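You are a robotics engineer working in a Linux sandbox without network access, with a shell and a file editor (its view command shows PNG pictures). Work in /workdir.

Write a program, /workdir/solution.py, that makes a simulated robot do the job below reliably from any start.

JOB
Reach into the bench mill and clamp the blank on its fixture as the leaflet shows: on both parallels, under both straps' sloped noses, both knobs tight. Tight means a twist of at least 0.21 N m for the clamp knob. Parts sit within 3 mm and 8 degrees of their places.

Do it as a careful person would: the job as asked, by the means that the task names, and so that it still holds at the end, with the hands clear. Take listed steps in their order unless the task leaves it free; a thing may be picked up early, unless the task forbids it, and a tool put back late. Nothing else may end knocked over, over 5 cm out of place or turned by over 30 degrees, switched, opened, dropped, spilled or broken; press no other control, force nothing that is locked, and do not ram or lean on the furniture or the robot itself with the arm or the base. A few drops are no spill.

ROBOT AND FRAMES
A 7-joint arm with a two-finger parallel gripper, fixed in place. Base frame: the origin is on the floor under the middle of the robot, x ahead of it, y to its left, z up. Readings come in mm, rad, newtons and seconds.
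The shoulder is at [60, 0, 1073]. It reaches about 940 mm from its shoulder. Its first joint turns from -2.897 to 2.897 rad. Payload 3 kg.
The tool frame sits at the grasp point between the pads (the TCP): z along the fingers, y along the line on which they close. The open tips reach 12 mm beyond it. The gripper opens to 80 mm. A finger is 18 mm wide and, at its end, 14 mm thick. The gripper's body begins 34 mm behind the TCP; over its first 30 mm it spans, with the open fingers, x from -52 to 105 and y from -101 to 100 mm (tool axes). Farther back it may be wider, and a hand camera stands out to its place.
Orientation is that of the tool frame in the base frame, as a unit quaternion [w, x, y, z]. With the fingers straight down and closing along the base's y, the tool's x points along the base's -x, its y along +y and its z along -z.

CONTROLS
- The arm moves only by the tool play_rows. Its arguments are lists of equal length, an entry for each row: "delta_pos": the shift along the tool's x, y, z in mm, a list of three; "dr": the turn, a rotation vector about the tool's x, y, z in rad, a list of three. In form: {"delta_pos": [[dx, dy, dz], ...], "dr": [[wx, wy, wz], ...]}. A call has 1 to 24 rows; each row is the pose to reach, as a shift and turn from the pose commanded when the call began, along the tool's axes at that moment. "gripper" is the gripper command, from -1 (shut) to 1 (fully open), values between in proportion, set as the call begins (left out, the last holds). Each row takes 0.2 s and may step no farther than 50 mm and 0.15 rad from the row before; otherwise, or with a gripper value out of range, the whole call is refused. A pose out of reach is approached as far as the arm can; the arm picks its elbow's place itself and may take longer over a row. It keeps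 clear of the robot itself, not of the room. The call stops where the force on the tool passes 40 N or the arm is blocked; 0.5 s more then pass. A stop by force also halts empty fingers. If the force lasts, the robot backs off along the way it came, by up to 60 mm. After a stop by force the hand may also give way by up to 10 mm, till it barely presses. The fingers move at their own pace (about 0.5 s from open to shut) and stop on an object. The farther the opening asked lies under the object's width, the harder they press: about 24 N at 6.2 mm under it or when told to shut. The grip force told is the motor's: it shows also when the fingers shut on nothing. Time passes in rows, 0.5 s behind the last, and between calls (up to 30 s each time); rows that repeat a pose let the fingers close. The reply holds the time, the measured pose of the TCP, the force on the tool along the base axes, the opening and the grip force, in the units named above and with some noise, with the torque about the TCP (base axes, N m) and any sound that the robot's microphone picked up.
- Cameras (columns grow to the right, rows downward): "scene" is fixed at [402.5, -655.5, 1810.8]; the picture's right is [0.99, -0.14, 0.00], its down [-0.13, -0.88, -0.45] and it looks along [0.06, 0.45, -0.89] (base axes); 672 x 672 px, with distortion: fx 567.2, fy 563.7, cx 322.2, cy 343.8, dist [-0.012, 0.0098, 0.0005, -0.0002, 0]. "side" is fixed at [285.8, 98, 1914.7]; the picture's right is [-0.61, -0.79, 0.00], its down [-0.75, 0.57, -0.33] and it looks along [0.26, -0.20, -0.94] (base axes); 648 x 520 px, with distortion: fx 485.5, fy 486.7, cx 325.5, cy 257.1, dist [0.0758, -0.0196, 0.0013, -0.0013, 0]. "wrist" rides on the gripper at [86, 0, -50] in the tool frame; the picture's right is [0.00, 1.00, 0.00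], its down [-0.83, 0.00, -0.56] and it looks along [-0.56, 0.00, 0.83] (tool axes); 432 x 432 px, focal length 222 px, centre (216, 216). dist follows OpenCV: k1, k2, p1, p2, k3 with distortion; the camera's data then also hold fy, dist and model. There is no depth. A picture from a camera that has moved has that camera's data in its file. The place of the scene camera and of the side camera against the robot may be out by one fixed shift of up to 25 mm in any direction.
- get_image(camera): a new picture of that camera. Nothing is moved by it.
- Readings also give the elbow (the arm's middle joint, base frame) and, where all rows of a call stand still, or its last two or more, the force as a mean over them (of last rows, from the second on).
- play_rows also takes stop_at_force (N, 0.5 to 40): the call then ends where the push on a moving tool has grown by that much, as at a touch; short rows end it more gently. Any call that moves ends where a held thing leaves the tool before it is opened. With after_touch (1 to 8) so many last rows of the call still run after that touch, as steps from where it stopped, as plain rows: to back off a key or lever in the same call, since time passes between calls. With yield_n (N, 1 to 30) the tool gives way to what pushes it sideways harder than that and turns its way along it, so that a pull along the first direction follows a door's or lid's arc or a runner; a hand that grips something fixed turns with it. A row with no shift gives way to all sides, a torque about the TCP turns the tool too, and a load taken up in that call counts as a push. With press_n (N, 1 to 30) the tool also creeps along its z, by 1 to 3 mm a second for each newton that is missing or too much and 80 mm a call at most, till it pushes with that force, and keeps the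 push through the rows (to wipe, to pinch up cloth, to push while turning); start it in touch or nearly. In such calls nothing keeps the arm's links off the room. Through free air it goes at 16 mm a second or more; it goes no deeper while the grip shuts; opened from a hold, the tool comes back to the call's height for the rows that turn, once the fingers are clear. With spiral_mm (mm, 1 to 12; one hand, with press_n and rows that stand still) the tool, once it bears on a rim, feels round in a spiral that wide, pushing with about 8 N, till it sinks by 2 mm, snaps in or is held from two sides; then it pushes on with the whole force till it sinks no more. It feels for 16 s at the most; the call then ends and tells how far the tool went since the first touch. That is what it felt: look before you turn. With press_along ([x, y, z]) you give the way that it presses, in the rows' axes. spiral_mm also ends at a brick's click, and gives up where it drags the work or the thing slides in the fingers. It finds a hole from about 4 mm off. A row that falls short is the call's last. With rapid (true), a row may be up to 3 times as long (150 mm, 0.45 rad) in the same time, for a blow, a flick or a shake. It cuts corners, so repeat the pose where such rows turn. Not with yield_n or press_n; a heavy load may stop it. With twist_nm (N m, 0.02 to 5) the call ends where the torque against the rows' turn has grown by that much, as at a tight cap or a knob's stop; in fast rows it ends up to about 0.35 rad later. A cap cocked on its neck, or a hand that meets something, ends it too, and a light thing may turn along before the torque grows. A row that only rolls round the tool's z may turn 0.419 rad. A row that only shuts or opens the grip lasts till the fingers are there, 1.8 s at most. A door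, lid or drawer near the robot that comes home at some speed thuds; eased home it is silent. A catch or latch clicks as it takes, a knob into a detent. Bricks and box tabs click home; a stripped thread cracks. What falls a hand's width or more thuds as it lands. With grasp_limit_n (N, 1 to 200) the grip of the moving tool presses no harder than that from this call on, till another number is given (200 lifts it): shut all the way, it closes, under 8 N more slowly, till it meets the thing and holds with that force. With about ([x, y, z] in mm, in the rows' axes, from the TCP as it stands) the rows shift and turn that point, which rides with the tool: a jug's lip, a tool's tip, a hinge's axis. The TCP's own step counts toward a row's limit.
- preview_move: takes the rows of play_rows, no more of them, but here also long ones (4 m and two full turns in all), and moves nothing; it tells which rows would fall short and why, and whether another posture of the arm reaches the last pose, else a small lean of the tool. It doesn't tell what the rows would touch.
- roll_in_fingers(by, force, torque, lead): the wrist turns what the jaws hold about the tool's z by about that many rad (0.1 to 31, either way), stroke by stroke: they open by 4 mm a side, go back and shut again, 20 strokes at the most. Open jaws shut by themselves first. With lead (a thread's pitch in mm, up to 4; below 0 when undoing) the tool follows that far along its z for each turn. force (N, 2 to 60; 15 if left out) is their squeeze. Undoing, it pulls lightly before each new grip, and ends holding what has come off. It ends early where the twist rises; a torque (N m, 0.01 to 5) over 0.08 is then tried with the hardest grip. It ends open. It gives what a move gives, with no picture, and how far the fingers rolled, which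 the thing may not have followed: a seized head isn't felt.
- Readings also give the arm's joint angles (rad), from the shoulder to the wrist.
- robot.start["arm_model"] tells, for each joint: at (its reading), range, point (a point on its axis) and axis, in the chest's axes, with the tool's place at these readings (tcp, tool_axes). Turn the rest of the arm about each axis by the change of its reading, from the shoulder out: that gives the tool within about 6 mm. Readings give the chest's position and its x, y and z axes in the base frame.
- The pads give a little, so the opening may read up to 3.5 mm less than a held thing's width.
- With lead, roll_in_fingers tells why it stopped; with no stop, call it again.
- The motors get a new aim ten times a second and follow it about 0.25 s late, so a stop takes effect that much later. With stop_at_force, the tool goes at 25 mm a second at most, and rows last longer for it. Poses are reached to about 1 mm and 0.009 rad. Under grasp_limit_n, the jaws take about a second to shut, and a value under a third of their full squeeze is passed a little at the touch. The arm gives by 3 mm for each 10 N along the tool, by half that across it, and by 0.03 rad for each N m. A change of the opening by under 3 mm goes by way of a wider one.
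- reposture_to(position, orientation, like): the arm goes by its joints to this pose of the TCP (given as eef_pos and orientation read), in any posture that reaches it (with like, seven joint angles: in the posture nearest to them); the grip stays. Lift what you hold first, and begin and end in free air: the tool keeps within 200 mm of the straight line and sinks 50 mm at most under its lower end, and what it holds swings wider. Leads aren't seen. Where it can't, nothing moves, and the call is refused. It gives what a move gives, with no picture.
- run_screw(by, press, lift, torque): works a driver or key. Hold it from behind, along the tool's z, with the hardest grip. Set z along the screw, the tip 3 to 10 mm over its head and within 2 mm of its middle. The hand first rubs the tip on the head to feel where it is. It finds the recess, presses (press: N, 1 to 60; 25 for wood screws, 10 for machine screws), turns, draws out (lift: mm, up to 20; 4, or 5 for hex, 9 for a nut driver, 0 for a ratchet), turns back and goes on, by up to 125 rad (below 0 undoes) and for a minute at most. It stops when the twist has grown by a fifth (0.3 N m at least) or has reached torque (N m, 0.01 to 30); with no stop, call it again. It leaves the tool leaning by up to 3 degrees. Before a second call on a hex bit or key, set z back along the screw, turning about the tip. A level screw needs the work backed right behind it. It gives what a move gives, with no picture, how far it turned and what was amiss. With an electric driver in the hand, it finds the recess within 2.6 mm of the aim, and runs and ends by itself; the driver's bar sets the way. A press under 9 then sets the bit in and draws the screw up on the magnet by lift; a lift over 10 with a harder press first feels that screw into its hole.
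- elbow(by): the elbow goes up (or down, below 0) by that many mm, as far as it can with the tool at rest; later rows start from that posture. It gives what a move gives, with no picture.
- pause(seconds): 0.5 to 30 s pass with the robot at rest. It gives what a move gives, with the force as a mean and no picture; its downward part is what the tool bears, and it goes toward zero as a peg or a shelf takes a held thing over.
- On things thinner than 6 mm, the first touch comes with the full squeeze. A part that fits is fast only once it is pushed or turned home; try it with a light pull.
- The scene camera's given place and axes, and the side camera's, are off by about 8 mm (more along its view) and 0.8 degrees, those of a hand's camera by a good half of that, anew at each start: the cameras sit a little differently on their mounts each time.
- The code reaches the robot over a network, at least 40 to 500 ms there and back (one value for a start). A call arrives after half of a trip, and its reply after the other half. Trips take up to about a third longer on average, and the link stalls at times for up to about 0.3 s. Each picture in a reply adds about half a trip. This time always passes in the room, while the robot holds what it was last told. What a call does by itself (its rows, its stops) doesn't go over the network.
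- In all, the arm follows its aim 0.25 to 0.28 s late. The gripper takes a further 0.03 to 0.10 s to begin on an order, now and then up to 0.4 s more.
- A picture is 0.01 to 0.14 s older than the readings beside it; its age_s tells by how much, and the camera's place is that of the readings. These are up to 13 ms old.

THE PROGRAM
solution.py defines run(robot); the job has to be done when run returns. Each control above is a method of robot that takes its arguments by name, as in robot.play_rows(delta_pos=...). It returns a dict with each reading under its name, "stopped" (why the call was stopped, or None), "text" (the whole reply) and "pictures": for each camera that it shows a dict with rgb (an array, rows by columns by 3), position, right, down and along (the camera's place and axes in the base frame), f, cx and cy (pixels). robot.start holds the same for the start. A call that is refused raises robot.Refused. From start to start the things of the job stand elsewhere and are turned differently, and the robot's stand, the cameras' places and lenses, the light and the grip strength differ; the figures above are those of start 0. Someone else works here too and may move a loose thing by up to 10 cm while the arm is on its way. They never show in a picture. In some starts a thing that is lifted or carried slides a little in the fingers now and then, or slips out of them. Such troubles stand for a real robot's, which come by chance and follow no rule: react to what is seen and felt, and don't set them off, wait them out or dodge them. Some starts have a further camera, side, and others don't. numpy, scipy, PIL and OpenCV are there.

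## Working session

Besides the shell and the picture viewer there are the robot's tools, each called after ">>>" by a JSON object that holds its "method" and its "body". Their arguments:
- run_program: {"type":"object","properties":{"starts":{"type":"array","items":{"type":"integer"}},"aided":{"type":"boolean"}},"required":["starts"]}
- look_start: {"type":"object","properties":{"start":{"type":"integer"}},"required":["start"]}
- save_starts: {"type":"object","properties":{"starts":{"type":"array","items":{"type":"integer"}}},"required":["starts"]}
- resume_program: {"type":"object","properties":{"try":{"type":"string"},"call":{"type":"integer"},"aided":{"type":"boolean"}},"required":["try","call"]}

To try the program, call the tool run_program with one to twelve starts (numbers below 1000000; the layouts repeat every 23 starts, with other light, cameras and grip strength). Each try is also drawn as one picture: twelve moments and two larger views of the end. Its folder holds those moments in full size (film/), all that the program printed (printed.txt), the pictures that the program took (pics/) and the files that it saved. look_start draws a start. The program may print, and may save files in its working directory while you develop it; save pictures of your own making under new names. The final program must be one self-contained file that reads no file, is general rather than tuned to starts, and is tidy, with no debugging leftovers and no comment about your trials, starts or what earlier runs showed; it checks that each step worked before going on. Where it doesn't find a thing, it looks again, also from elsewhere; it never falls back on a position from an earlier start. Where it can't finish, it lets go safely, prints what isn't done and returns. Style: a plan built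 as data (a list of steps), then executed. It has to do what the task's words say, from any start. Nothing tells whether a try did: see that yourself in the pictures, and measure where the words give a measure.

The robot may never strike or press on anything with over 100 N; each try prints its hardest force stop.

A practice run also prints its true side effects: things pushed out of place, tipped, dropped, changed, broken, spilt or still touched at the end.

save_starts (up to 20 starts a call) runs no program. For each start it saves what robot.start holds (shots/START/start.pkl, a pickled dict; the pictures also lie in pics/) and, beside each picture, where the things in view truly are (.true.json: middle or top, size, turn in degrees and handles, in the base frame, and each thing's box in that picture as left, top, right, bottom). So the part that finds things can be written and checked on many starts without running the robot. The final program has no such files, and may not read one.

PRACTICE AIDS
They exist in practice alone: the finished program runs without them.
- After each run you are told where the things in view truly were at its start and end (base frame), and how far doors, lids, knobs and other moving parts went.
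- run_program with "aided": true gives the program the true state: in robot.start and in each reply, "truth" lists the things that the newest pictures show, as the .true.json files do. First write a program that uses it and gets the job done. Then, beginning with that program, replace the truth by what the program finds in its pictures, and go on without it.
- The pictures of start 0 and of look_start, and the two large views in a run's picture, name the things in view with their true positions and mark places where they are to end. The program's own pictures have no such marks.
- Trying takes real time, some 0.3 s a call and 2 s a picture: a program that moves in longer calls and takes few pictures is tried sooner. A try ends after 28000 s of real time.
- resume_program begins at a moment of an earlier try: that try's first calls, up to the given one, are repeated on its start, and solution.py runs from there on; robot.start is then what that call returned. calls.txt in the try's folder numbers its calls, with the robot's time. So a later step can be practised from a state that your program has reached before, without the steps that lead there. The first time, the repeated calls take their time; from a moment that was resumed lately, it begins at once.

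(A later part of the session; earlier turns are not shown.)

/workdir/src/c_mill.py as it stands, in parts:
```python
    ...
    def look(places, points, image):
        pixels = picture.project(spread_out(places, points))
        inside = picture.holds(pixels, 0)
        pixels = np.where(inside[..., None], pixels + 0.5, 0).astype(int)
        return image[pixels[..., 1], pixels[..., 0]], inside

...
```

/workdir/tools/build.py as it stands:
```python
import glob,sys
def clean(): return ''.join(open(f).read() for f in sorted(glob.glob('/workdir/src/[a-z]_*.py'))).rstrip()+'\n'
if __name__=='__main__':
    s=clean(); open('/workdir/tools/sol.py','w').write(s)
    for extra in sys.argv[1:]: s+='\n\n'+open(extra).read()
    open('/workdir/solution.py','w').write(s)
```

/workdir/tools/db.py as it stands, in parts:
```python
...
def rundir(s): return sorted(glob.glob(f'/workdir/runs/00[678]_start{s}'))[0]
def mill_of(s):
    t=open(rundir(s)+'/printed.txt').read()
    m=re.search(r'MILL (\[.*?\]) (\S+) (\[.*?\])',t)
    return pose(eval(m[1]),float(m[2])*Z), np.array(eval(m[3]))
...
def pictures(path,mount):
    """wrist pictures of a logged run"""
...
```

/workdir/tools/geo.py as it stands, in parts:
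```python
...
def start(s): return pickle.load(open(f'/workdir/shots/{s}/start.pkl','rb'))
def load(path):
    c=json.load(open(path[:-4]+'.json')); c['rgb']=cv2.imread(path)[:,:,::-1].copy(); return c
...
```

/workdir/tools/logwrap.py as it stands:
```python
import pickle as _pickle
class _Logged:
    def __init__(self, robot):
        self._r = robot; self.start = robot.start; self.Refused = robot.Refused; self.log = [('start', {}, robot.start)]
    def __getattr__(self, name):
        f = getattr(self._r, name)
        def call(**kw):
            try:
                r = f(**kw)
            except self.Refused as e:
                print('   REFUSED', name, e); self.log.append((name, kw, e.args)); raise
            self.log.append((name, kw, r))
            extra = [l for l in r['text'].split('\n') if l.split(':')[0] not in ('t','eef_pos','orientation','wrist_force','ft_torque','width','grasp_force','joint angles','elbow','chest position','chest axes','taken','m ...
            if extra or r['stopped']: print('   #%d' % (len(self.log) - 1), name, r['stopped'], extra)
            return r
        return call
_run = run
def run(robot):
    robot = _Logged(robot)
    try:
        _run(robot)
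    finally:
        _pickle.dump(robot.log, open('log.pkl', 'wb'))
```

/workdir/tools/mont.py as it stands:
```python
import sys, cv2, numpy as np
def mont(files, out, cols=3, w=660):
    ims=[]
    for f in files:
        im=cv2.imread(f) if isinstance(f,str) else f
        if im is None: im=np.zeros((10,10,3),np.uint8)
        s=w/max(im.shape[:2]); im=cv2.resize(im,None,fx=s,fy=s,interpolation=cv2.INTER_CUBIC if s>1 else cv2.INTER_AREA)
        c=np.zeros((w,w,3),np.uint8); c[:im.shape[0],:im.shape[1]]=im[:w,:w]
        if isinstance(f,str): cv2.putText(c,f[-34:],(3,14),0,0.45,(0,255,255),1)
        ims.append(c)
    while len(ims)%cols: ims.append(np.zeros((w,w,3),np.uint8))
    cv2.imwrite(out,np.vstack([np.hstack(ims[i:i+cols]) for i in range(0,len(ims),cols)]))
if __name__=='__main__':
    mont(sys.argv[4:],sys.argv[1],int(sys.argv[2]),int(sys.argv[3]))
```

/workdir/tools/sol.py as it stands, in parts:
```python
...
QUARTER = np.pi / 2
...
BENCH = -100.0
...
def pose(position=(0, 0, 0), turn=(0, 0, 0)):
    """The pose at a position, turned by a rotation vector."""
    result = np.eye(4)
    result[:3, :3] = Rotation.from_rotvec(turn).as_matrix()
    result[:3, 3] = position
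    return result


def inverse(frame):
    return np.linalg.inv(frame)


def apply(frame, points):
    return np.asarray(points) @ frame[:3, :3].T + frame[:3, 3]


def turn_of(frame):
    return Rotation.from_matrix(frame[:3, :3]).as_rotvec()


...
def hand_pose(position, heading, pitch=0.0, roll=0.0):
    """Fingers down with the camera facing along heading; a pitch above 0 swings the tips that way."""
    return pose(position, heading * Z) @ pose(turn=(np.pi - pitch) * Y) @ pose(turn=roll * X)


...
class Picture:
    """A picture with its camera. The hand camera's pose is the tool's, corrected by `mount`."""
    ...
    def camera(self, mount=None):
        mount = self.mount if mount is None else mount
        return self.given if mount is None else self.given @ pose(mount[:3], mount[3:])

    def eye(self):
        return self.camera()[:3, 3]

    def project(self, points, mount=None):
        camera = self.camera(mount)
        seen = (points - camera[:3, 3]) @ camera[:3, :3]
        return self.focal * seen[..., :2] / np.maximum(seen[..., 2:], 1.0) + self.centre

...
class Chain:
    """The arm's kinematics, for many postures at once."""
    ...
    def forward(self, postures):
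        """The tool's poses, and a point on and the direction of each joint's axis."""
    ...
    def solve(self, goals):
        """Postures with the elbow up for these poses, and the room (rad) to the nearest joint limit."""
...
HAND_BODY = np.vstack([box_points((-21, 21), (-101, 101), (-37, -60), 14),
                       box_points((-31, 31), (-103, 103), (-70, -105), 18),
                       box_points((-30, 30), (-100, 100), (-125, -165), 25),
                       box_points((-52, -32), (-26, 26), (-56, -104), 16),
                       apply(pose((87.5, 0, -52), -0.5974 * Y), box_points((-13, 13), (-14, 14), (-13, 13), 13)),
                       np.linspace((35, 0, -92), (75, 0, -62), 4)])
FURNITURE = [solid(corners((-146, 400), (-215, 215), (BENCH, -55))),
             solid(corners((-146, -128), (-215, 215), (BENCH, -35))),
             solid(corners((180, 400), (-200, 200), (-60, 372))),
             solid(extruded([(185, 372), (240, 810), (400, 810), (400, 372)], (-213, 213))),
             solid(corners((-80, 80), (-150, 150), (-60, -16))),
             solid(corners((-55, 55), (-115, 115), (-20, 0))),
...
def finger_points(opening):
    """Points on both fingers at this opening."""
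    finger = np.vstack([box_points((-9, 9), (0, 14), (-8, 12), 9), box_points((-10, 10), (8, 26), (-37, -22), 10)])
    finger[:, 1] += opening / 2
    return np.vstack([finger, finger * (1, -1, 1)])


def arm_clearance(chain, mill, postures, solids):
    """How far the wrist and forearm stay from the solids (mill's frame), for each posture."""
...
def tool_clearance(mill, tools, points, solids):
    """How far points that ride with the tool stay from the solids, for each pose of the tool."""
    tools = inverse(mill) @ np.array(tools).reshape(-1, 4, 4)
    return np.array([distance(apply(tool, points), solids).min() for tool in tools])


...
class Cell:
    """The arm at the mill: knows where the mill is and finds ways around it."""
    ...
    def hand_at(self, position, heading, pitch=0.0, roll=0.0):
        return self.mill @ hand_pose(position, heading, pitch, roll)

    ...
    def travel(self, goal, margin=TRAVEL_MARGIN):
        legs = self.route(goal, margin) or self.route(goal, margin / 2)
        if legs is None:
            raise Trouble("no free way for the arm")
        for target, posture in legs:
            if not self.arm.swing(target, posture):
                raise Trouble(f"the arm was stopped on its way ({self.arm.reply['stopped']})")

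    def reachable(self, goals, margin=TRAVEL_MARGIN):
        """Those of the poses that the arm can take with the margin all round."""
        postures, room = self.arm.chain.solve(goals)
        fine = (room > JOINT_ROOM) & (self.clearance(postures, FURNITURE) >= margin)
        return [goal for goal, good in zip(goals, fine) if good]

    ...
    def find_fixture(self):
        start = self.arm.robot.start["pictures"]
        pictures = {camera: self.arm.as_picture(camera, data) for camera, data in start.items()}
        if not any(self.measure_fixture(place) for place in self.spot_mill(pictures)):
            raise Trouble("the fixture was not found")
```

View /workdir/view/a.png

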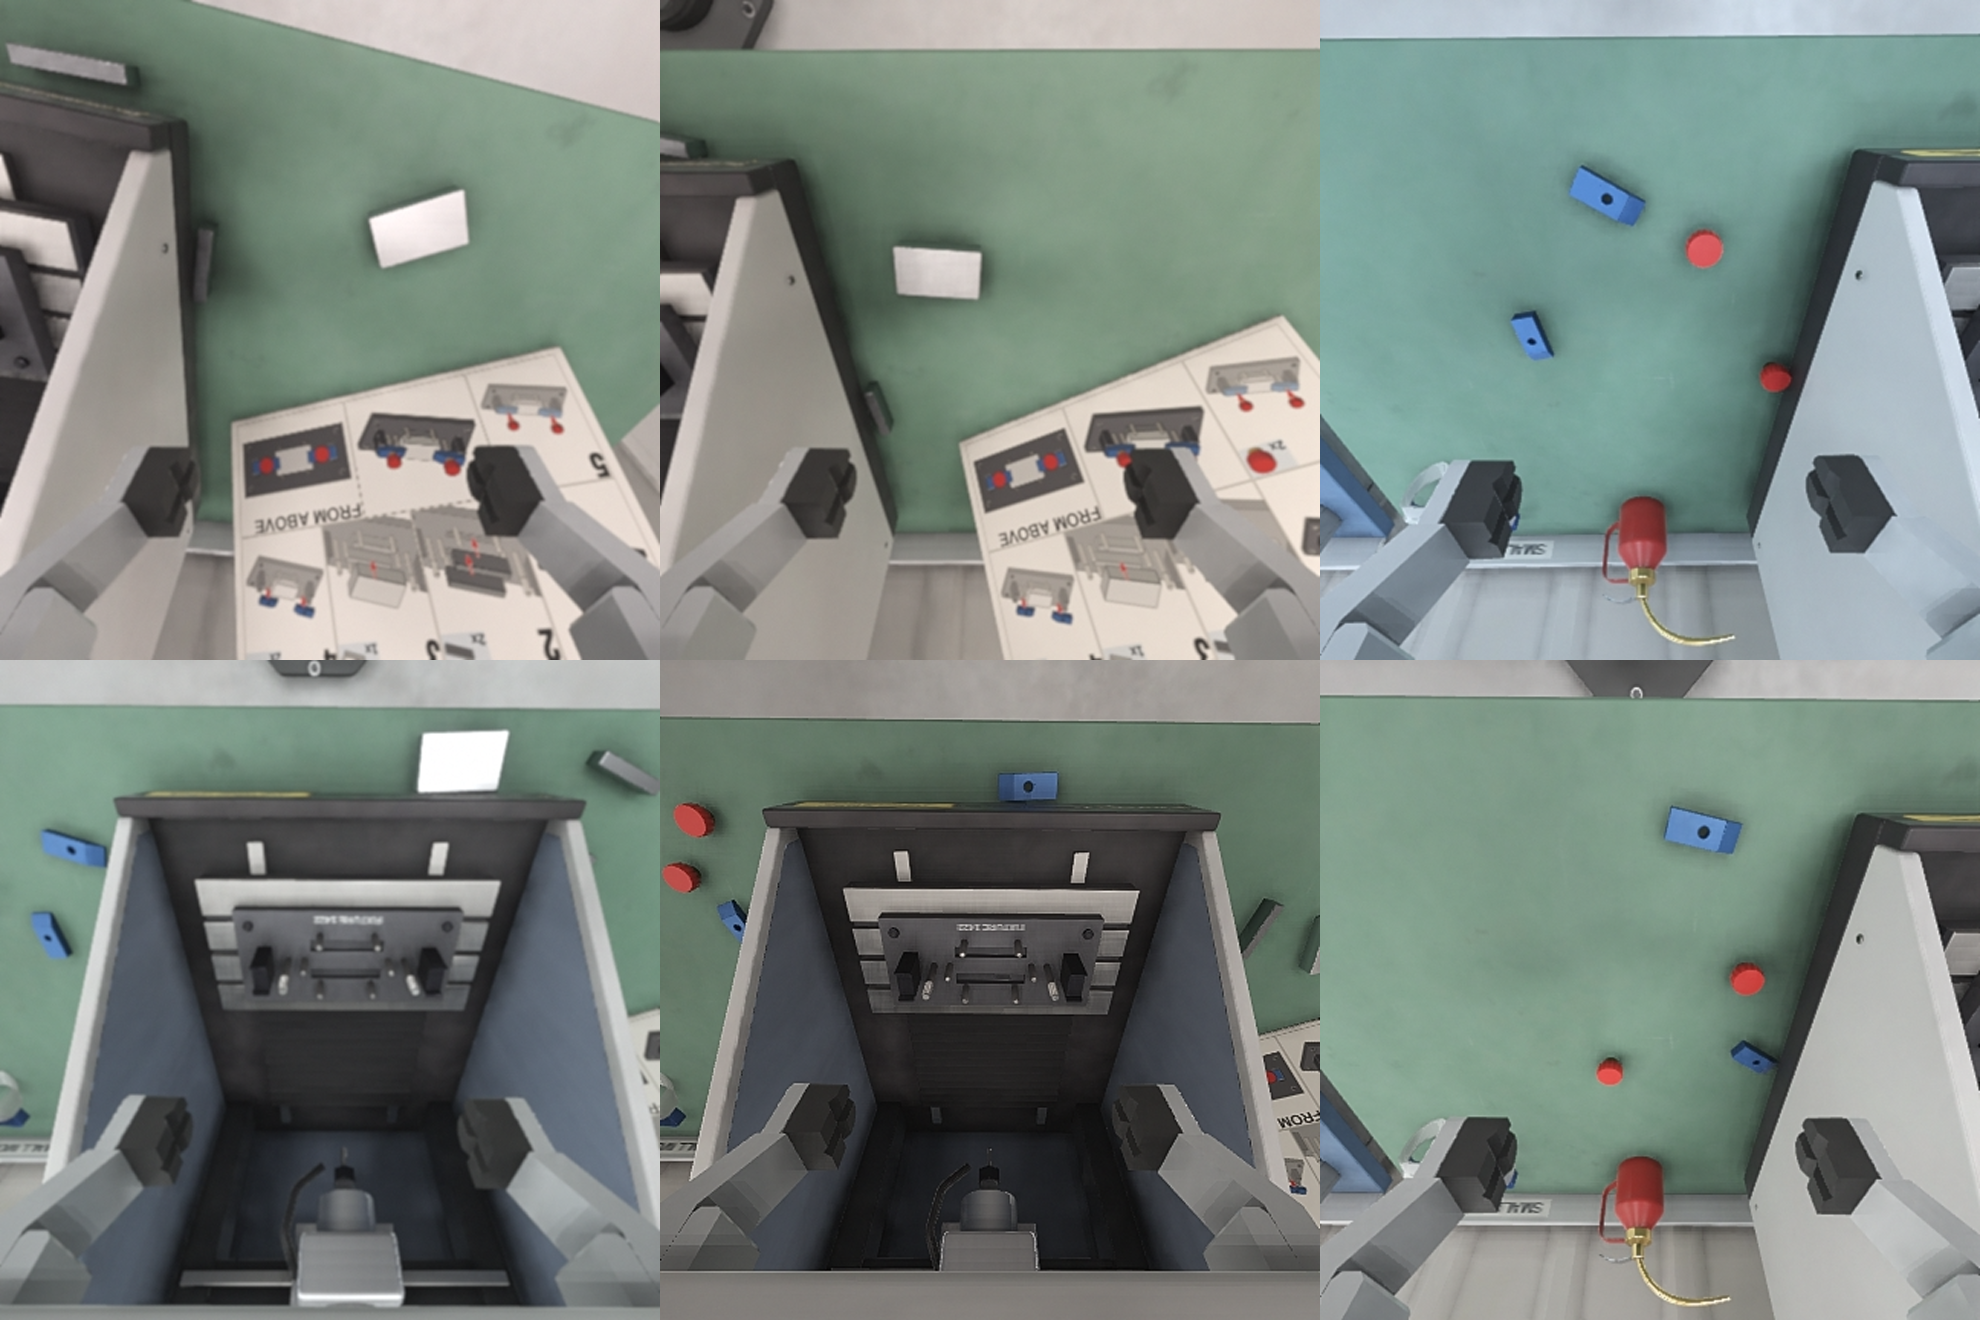

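```bash
cd /workdir; cat > tools/x_wall.py <<'E'
def run(robot):
    cell = Cell(robot); cell.find_fixture(); print('MILL', cell.mill[:3,3].round(2).tolist(), turn_of(cell.mill)[2].round(5), cell.arm.mount.round(4).tolist())
    for v in [((-230,215,-10),0,0.6),((-210,300,-20),-0.7,0.5),((-165,330,-10),-QUARTER,0.5),((-20,320,-20),-0.9,0.4),((-230,-215,-10),0,0.6),((-210,-300,-20),0.7,0.5),((-165,-330,-10),QUARTER,0.5),((40,-320,-10),1.2,0.5),((-230,0,-10),0,0.4)]:
        goals = cell.reachable([cell.hand_at(*v)],15)
        print(v,len(goals))
        for g in goals:
            try: cell.travel(g); cell.arm.look()
            except Trouble as e: print(e)
E
python3 tools/build.py tools/x_wall.py tools/logwrap.py
```

```text
(no output)
```

>>> {"method": "run_program", "body": {"starts": [13]}}

```text
start 13: the program ran to its end; ended at 82 s after 28 calls; force stops 0; side effects: none; picture: runs/009_start13/film.png
truly, at the start (base frame, mm): short blank middle [135.0, 709.0, 751.0], turned 133.0 degrees; short parallel middle [169.0, 806.0, 752.0], turned -153.0 degrees; clamp strap middle [852.0, 215.0, 747.0], turned -125.0 degrees; short parallel middle [268.0, 702.0, 752.0], turned -24.0 degrees; clamp strap middle [681.0, 177.0, 747.0], turned -75.0 degrees; clamp knob middle [695.0, 446.0, 753.0], turned -37.0 degrees; clamp knob middle [652.0, 266.0, 752.0], turned 32.0 degrees
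truly, at the end (base frame, mm): short blank middle [135.0, 709.0, 751.0], turned 133.0 degrees; short parallel middle [169.0, 806.0, 752.0], turned -153.0 degrees; clamp strap middle [852.0, 215.0, 747.0], turned -125.0 degrees; short parallel middle [268.0, 702.0, 752.0], turned -24.0 degrees; clamp strap middle [681.0, 177.0, 747.0], turned -75.0 degrees; clamp knob middle [695.0, 446.0, 753.0], turned -37.0 degrees; clamp knob middle [652.0, 266.0, 752.0], turned 32.0 degrees
fixture at [474.  544.1 840.5], turned 44.9 degrees, from 7 views
MILL [474.01, 544.12, 840.45] 0.78428 [-3.7761, -2.4996, 7.0413, -0.0012, 0.0041, 0.0166]
((-230, 215, -10), 0, 0.6) 0
((-210, 300, -20), -0.7, 0.5) 0
((-165, 330, -10), -1.5707963267948966, 0.5) 0
((-20, 320, -20), -0.9, 0.4) 1
((-230, -215, -10), 0, 0.6) 0
((-210, -300, -20), 0.7, 0.5) 1
((-165, -330, -10), 1.5707963267948966, 0.5) 1
((40, -320, -10), 1.2, 0.5) 1
((-230, 0, -10), 0, 0.4) 1
```

```bash
cd /workdir/tools; cat > t_k.py <<'E'
from db import *
st=pickle.load(open('/workdir/shots/13/start.pkl','rb')); ch=Chain(st); print(ch.limits, ch.points.round(), ch.axes.round(2), ch.at,sep='\n')
M,m=mill_of(13)
V=[((-230,215,-10),0,0.6),((-210,300,-20),-0.7,0.5),((-165,330,-10),-QUARTER,0.5),((-230,-215,-10),0,0.6)]
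q,room=ch.solve([M@hand_pose(*v) for v in V]); print(q.round(2),room)
print(arm_clearance(ch,M,q,FURNITURE), tool_clearance(M,ch.forward(q)[0],np.vstack([HAND_BODY,finger_points(80)]),FURNITURE))
from mont import mont
P=pictures('/workdir/runs/009_start13',m)
mont([np.ascontiguousarray(p.rgb[...,::-1]).astype(np.uint8) for p in P[7:]],'/workdir/view/a.png',3,660)
E
python3 t_k.py
```

```text
[[-2.86234  2.86234]
 [-1.72788  1.72788]
 [-2.86234  2.86234]
 [ 0.10472  3.03687]
 [-2.86234  2.86234]
 [-0.57596  3.12414]
 [-3.64774  2.07694]]
[[  60.    0. 1073.]
 [  60.    0. 1073.]
 [-145.  -76. 1301.]
 [ -91.  -51. 1358.]
 [ 272.  100. 1372.]
 [ 272.  100. 1372.]
 [ 353.  133. 1265.]]
[[ 0.    0.    1.  ]
 [-0.35  0.94  0.  ]
 [-0.65 -0.24  0.72]
 [-0.38  0.92 -0.04]
 [ 0.91  0.37 -0.18]
 [-0.38  0.93  0.  ]
 [-0.    0.   -1.  ]]
[ 0.35343 -0.76341  0.0548   2.50996  0.03857  1.39469  0.38624]
[[ 1.35  0.38  0.    2.29 -1.73  0.31  2.22]
 [ 1.57  0.58  0.    1.96 -0.8   0.73  2.12]
 [ 1.57  0.87  0.    1.35 -0.36  1.3   2.52]
 [ 0.34  0.39  0.    2.73 -0.46 -0.58  0.02]] [-0.14278011 -0.0469279  -0.4403229  -0.00644151]
[112.22673391  85.47364586 131.72244771 112.22673391] [69.79626979 76.48508226 98.21353694 69.79626979]
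```

View /workdir/view/a.png

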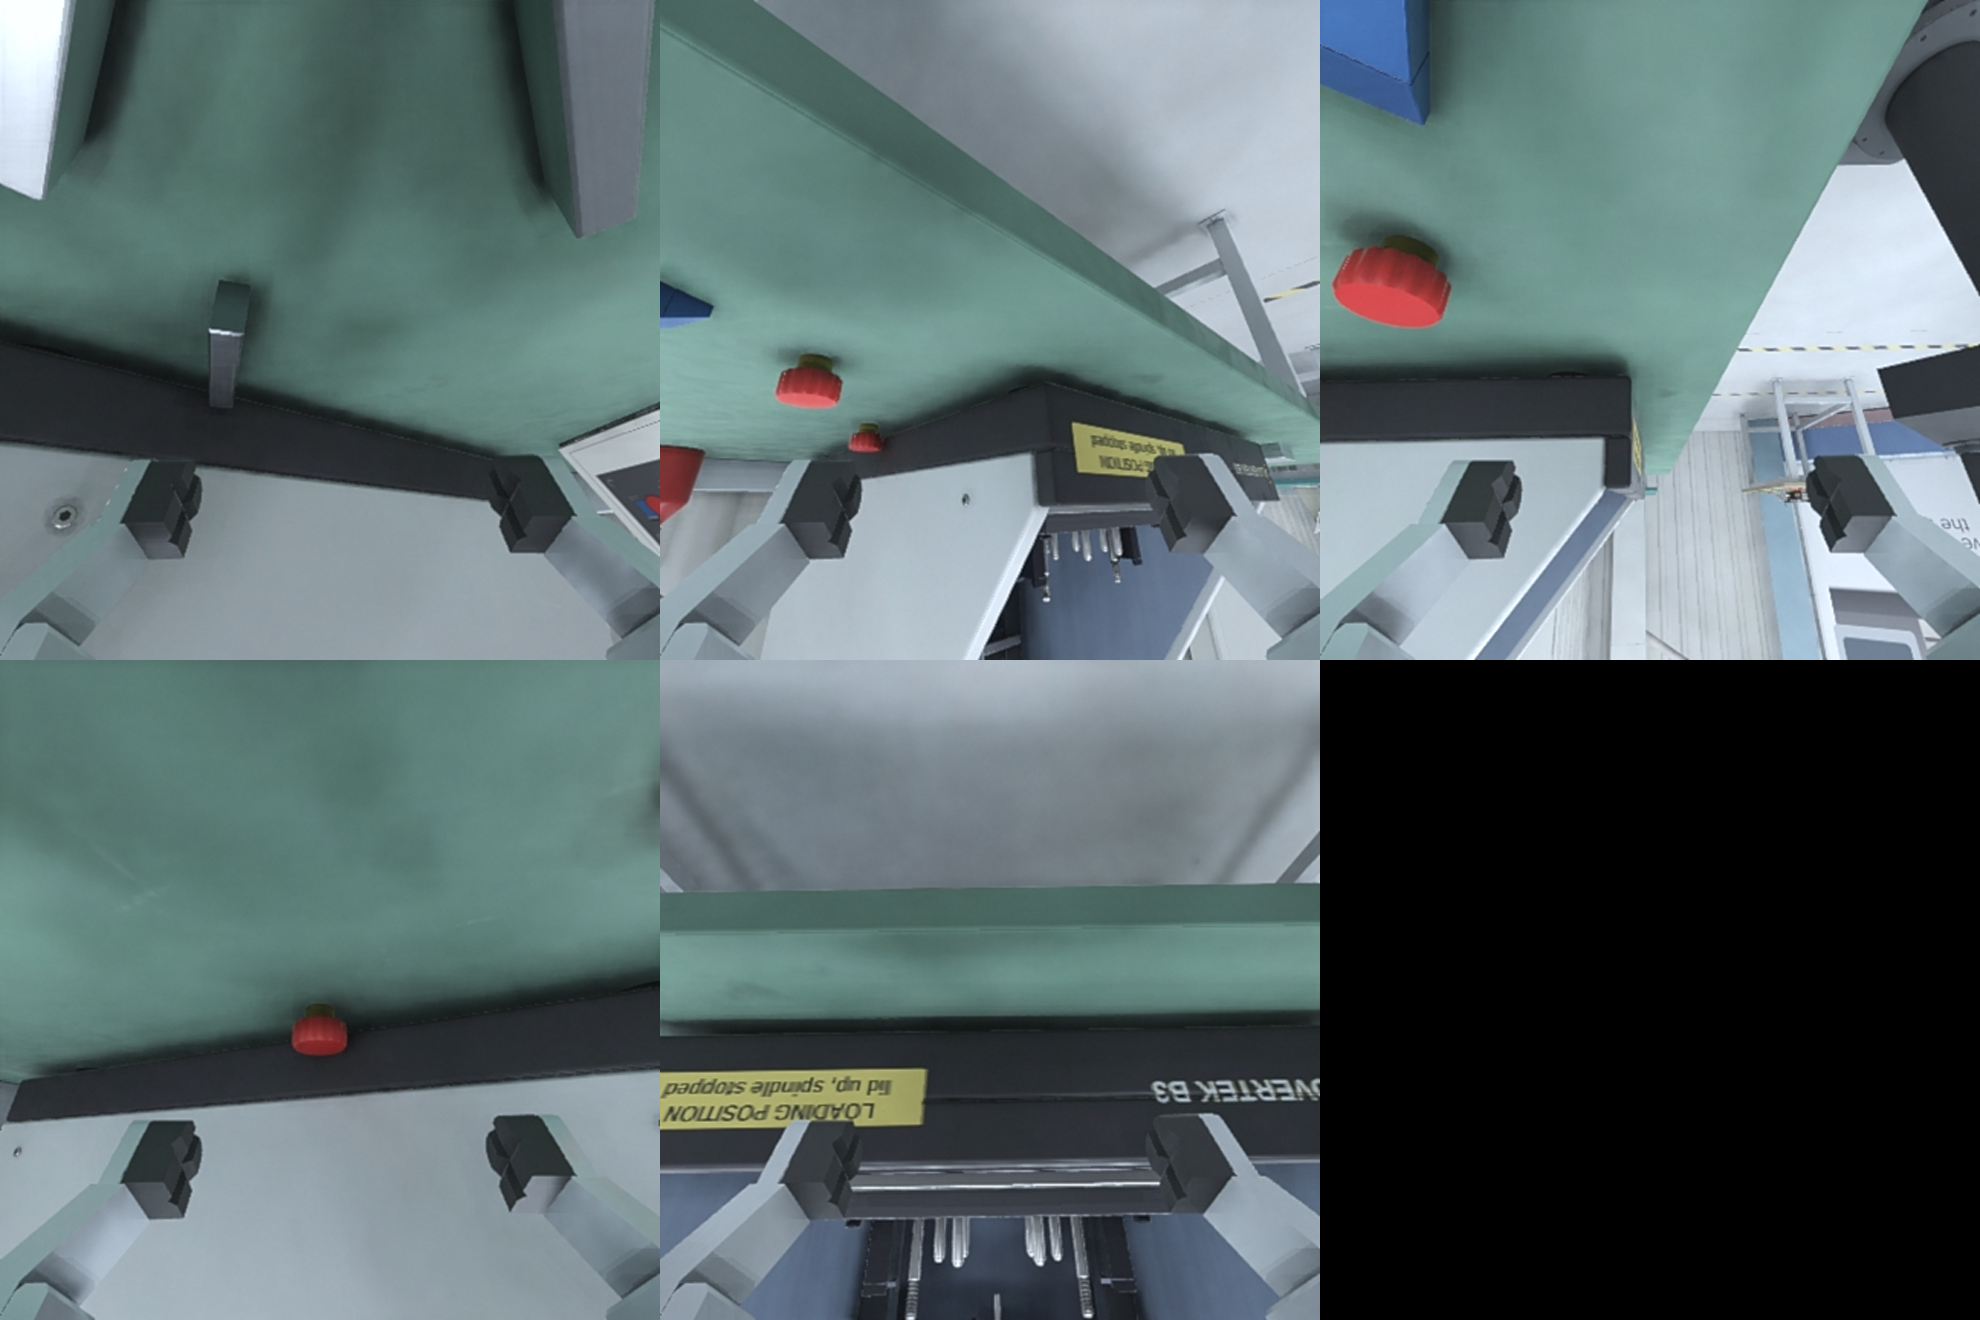

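```bash
cd /workdir/tools; cat >> db.py <<'E'
def tri(obs,M):
    A=np.zeros((3,3));b=np.zeros(3)
    for p,px in obs:
        C=inverse(M)@p.camera(); d=C[:3,:3]@np.r_[(np.array(px)-p.centre)/p.focal,1]; d/=np.linalg.norm(d); N=np.eye(3)-np.outer(d,d); A+=N; b+=N@C[:3,3]
    return np.linalg.solve(A,b)
def run_mill(path):
    m=re.search(r'MILL (\[.*?\]) (\S+) (\[.*?\])',open(path+'/printed.txt').read())
    return pose(eval(m[1]),float(m[2])*Z), np.array(eval(m[3]))
def big(p,k=2): return cv2.resize(np.ascontiguousarray(p.rgb[...,::-1]).astype(np.uint8),None,fx=k,fy=k,interpolation=cv2.INTER_CUBIC)
def wire(im,p,pts,k=2,col=(0,255,255),closed=False):
    pts=np.asarray(pts,float)
    if closed: pts=np.vstack([pts,pts[:1]])
    for a,b in zip(pts[:-1],pts[1:]):
        L=np.linspace(a,b,30); C=p.camera(); L=L[(L-C[:3,3])@C[:3,2]>10]
        if len(L)>1: cv2.polylines(im,[np.round(((p.project(L)+0.5)*k-0.5)*16).astype(np.int32)],False,col,1,cv2.LINE_AA,4)
E
cat > t_w.py <<'E'
from db import *
from mont import mont
M,m=run_mill('/workdir/runs/009_start13'); P=pictures('/workdir/runs/009_start13',m)[7:]
f=lambda x,y:((x%660+.5)*432/660-.5,(y%660+.5)*432/660-.5)
for a,b in (((1045,381),(1630,377)),((1035,452),(1605,437)),((1056,506),(1632,487)),((1038,507),(1606,488))):
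    print(tri([(P[1],f(*a)),(P[2],f(*b))],M).round(1))
ims=[]
for p in P[:4]+[P[4]]+pictures('/workdir/runs/009_start13',m)[:1]:
    im=big(p)
    W,F=210,-145
    for z in (-94,-60): wire(im,p,apply(M,[(400,W,z),(F,W,z),(F,-W,z),(400,-W,z)]))
    wire(im,p,apply(M,[(F+12,W,-34),(F,W,-34),(F,-W,-34),(F+12,-W,-34)]),closed=True)
    for s in (1,-1): wire(im,p,apply(M,[(F,s*W,-94),(F,s*W,-34),(-133,s*W,-34),(190,s*W,372)]))
    ims.append(im)
mont(ims,'/workdir/view/a.png',3,660)
E
python3 t_w.py
```

```text
[-148.7 -209.5  -88.8]
[-133.2 -206.6  -50.2]
[-150.4 -212.3  -21.4]
[-135.4 -209.7  -21.1]
```

View /workdir/view/a.png

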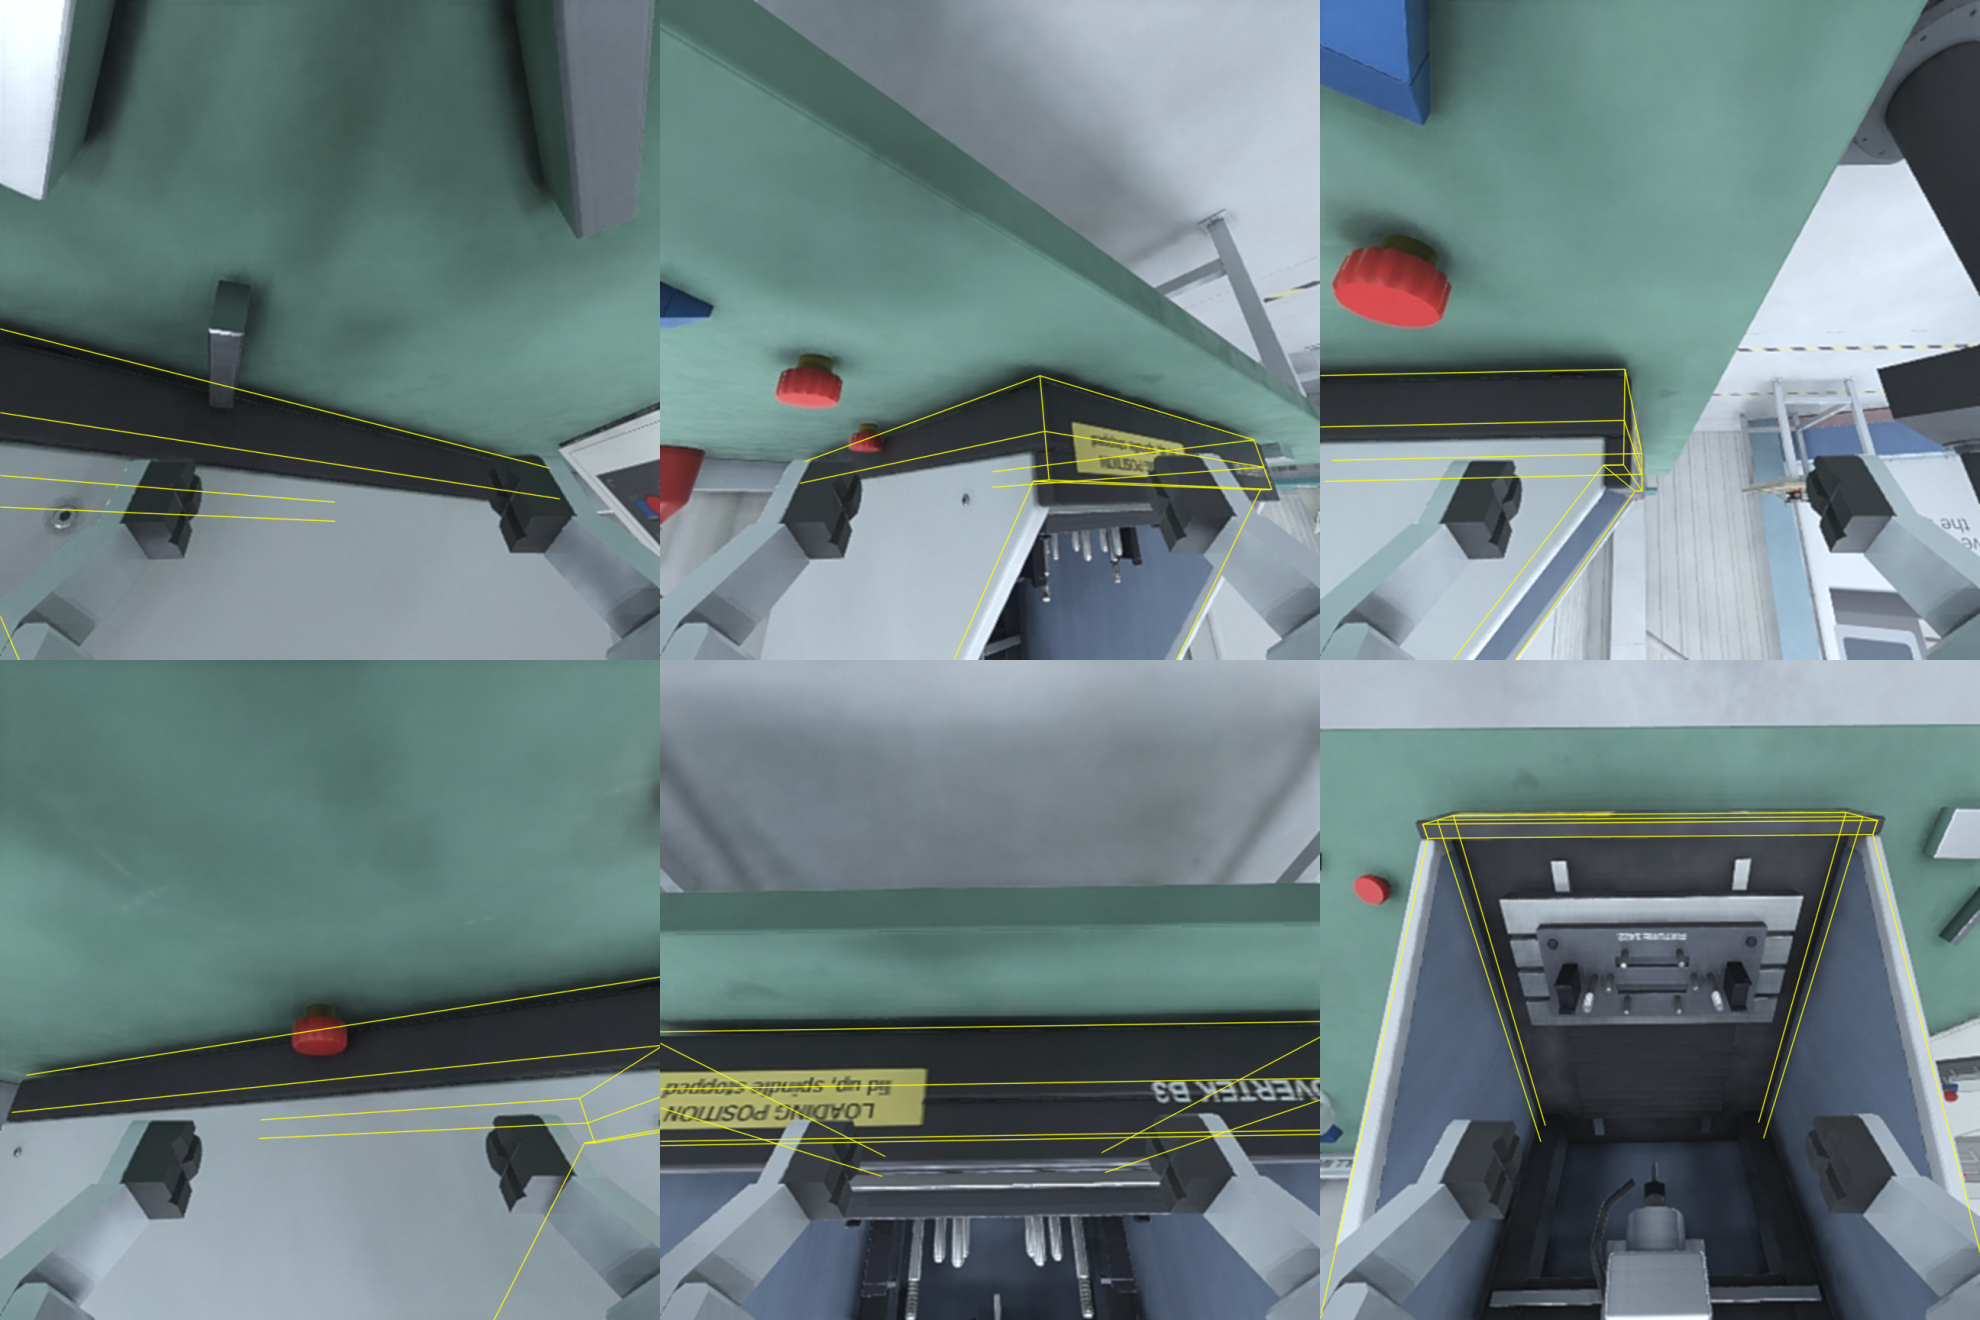

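```bash
cd /workdir/tools; cat > t_w.py <<'E'
from db import *
from mont import mont
ims=[]
def draw(p,M):
    im=big(p)
    W,F=210,-150
    for z in (-90,-50): wire(im,p,apply(M,[(390,W,z),(F,W,z),(F,-W,z),(390,-W,z)]))
    wire(im,p,apply(M,[(F+16,W,-20),(F,W,-20),(F,-W,-20),(F+16,-W,-20)]),closed=True)
    for s in (1,-1):
        for w in (210,194): wire(im,p,apply(M,[(-134,s*w,-20),(190,s*w,372)]))
    wire(im,p,apply(M,[(207, 305, BENCH), (-15, 690, BENCH),(103, 763, 170), (325, 378, 170)]),closed=True,col=(255,0,255))
    wire(im,p,apply(M,[(320,-440,-100),(320,-260,-100),(450,-260,-100),(450,-440,-100)]),closed=True,col=(255,0,255))
    wire(im,p,apply(M,[(-220,-900,-100),(-220,770,-100),(400,770,-100)]),col=(0,0,255))
    ims.append(im)
M,m=run_mill('/workdir/runs/009_start13'); P=pictures('/workdir/runs/009_start13',m)
for k in (8,9,0): draw(P[k],M)
for s,k in ((16,-2),(3,-2),(5,-2),(16,-1),(3,-1),(5,-1),(12,-2),(9,-2),(9,-1)):
    M,m=mill_of(s); draw(pictures(rundir(s),m)[k],M)
mont(ims,'/workdir/view/a.png',4,500)
E
python3 t_w.py
```

```text
(no output)
```

View /workdir/view/a.png

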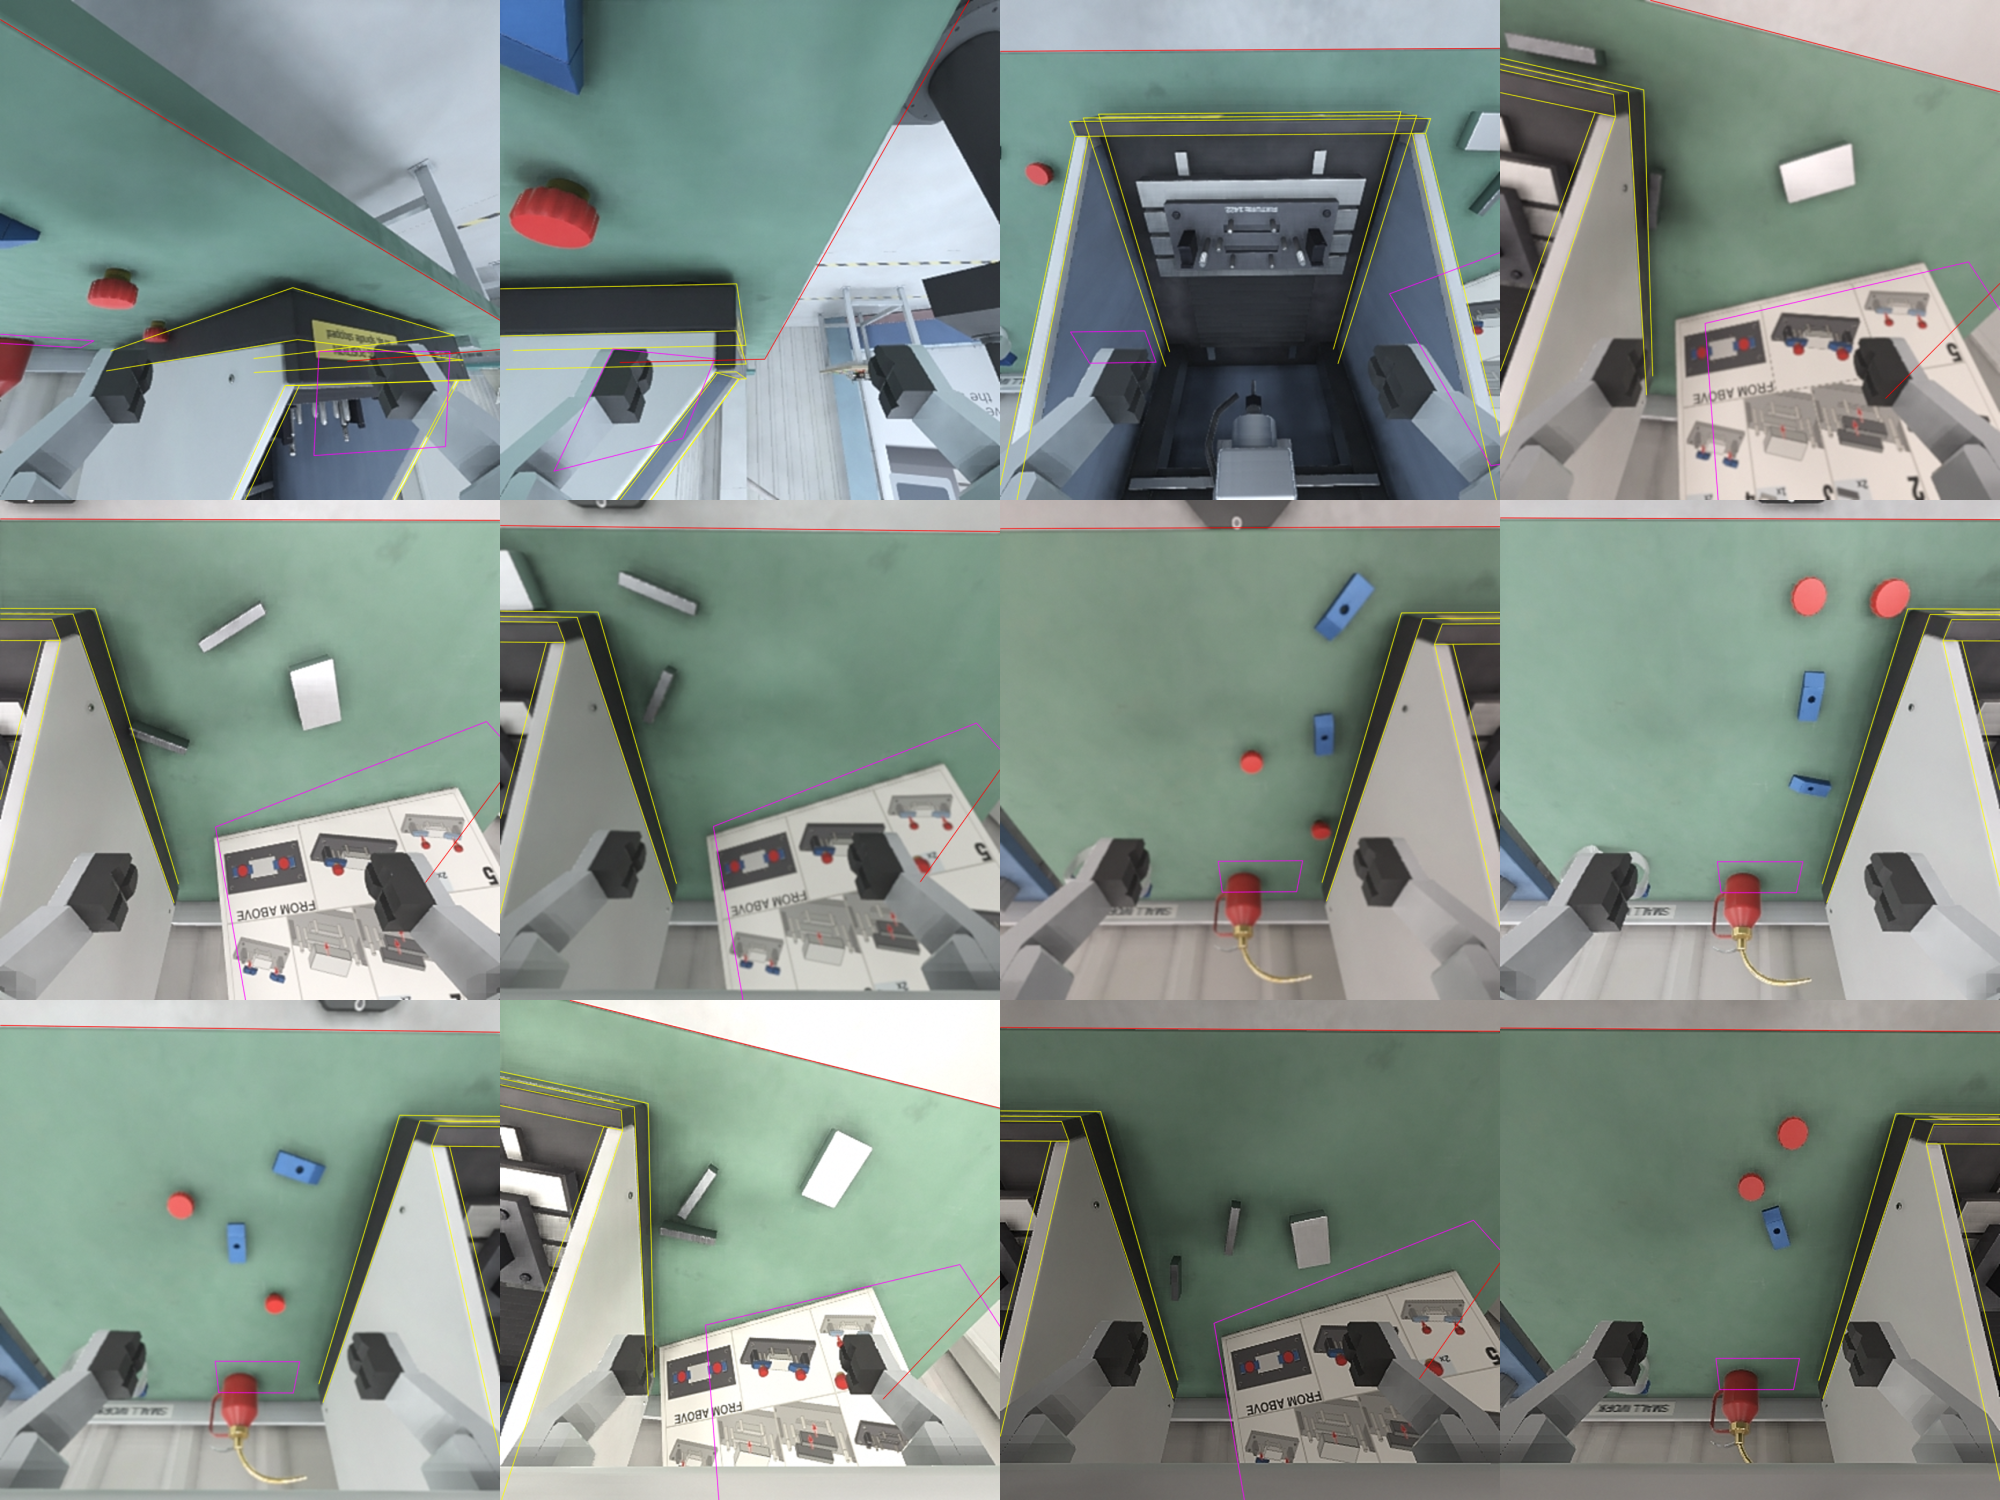

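```bash
cd /workdir/tools; cat > t_s.py <<'E'
from db import *
from mont import mont
L=pickle.load(open('/workdir/runs/004_start0/log.pkl','rb'))
print(len(L),L[27].keys())
M,m=mill_of(0)
P=[Picture(d,np.array(d['p']),m,d['width']) for d in L]
mont([big(P[i]) for i in (27,28,29,30,31,32,33,34,35,37,38,39)],'/workdir/view/a.png',4,500)
E
python3 t_s.py
```

```text
41 dict_keys(['position', 'right', 'down', 'along', 'f', 'cx', 'cy', 'age_s', 'rgb', 'p', 'R', 'tag', 'width', 'cam', 'q'])
```

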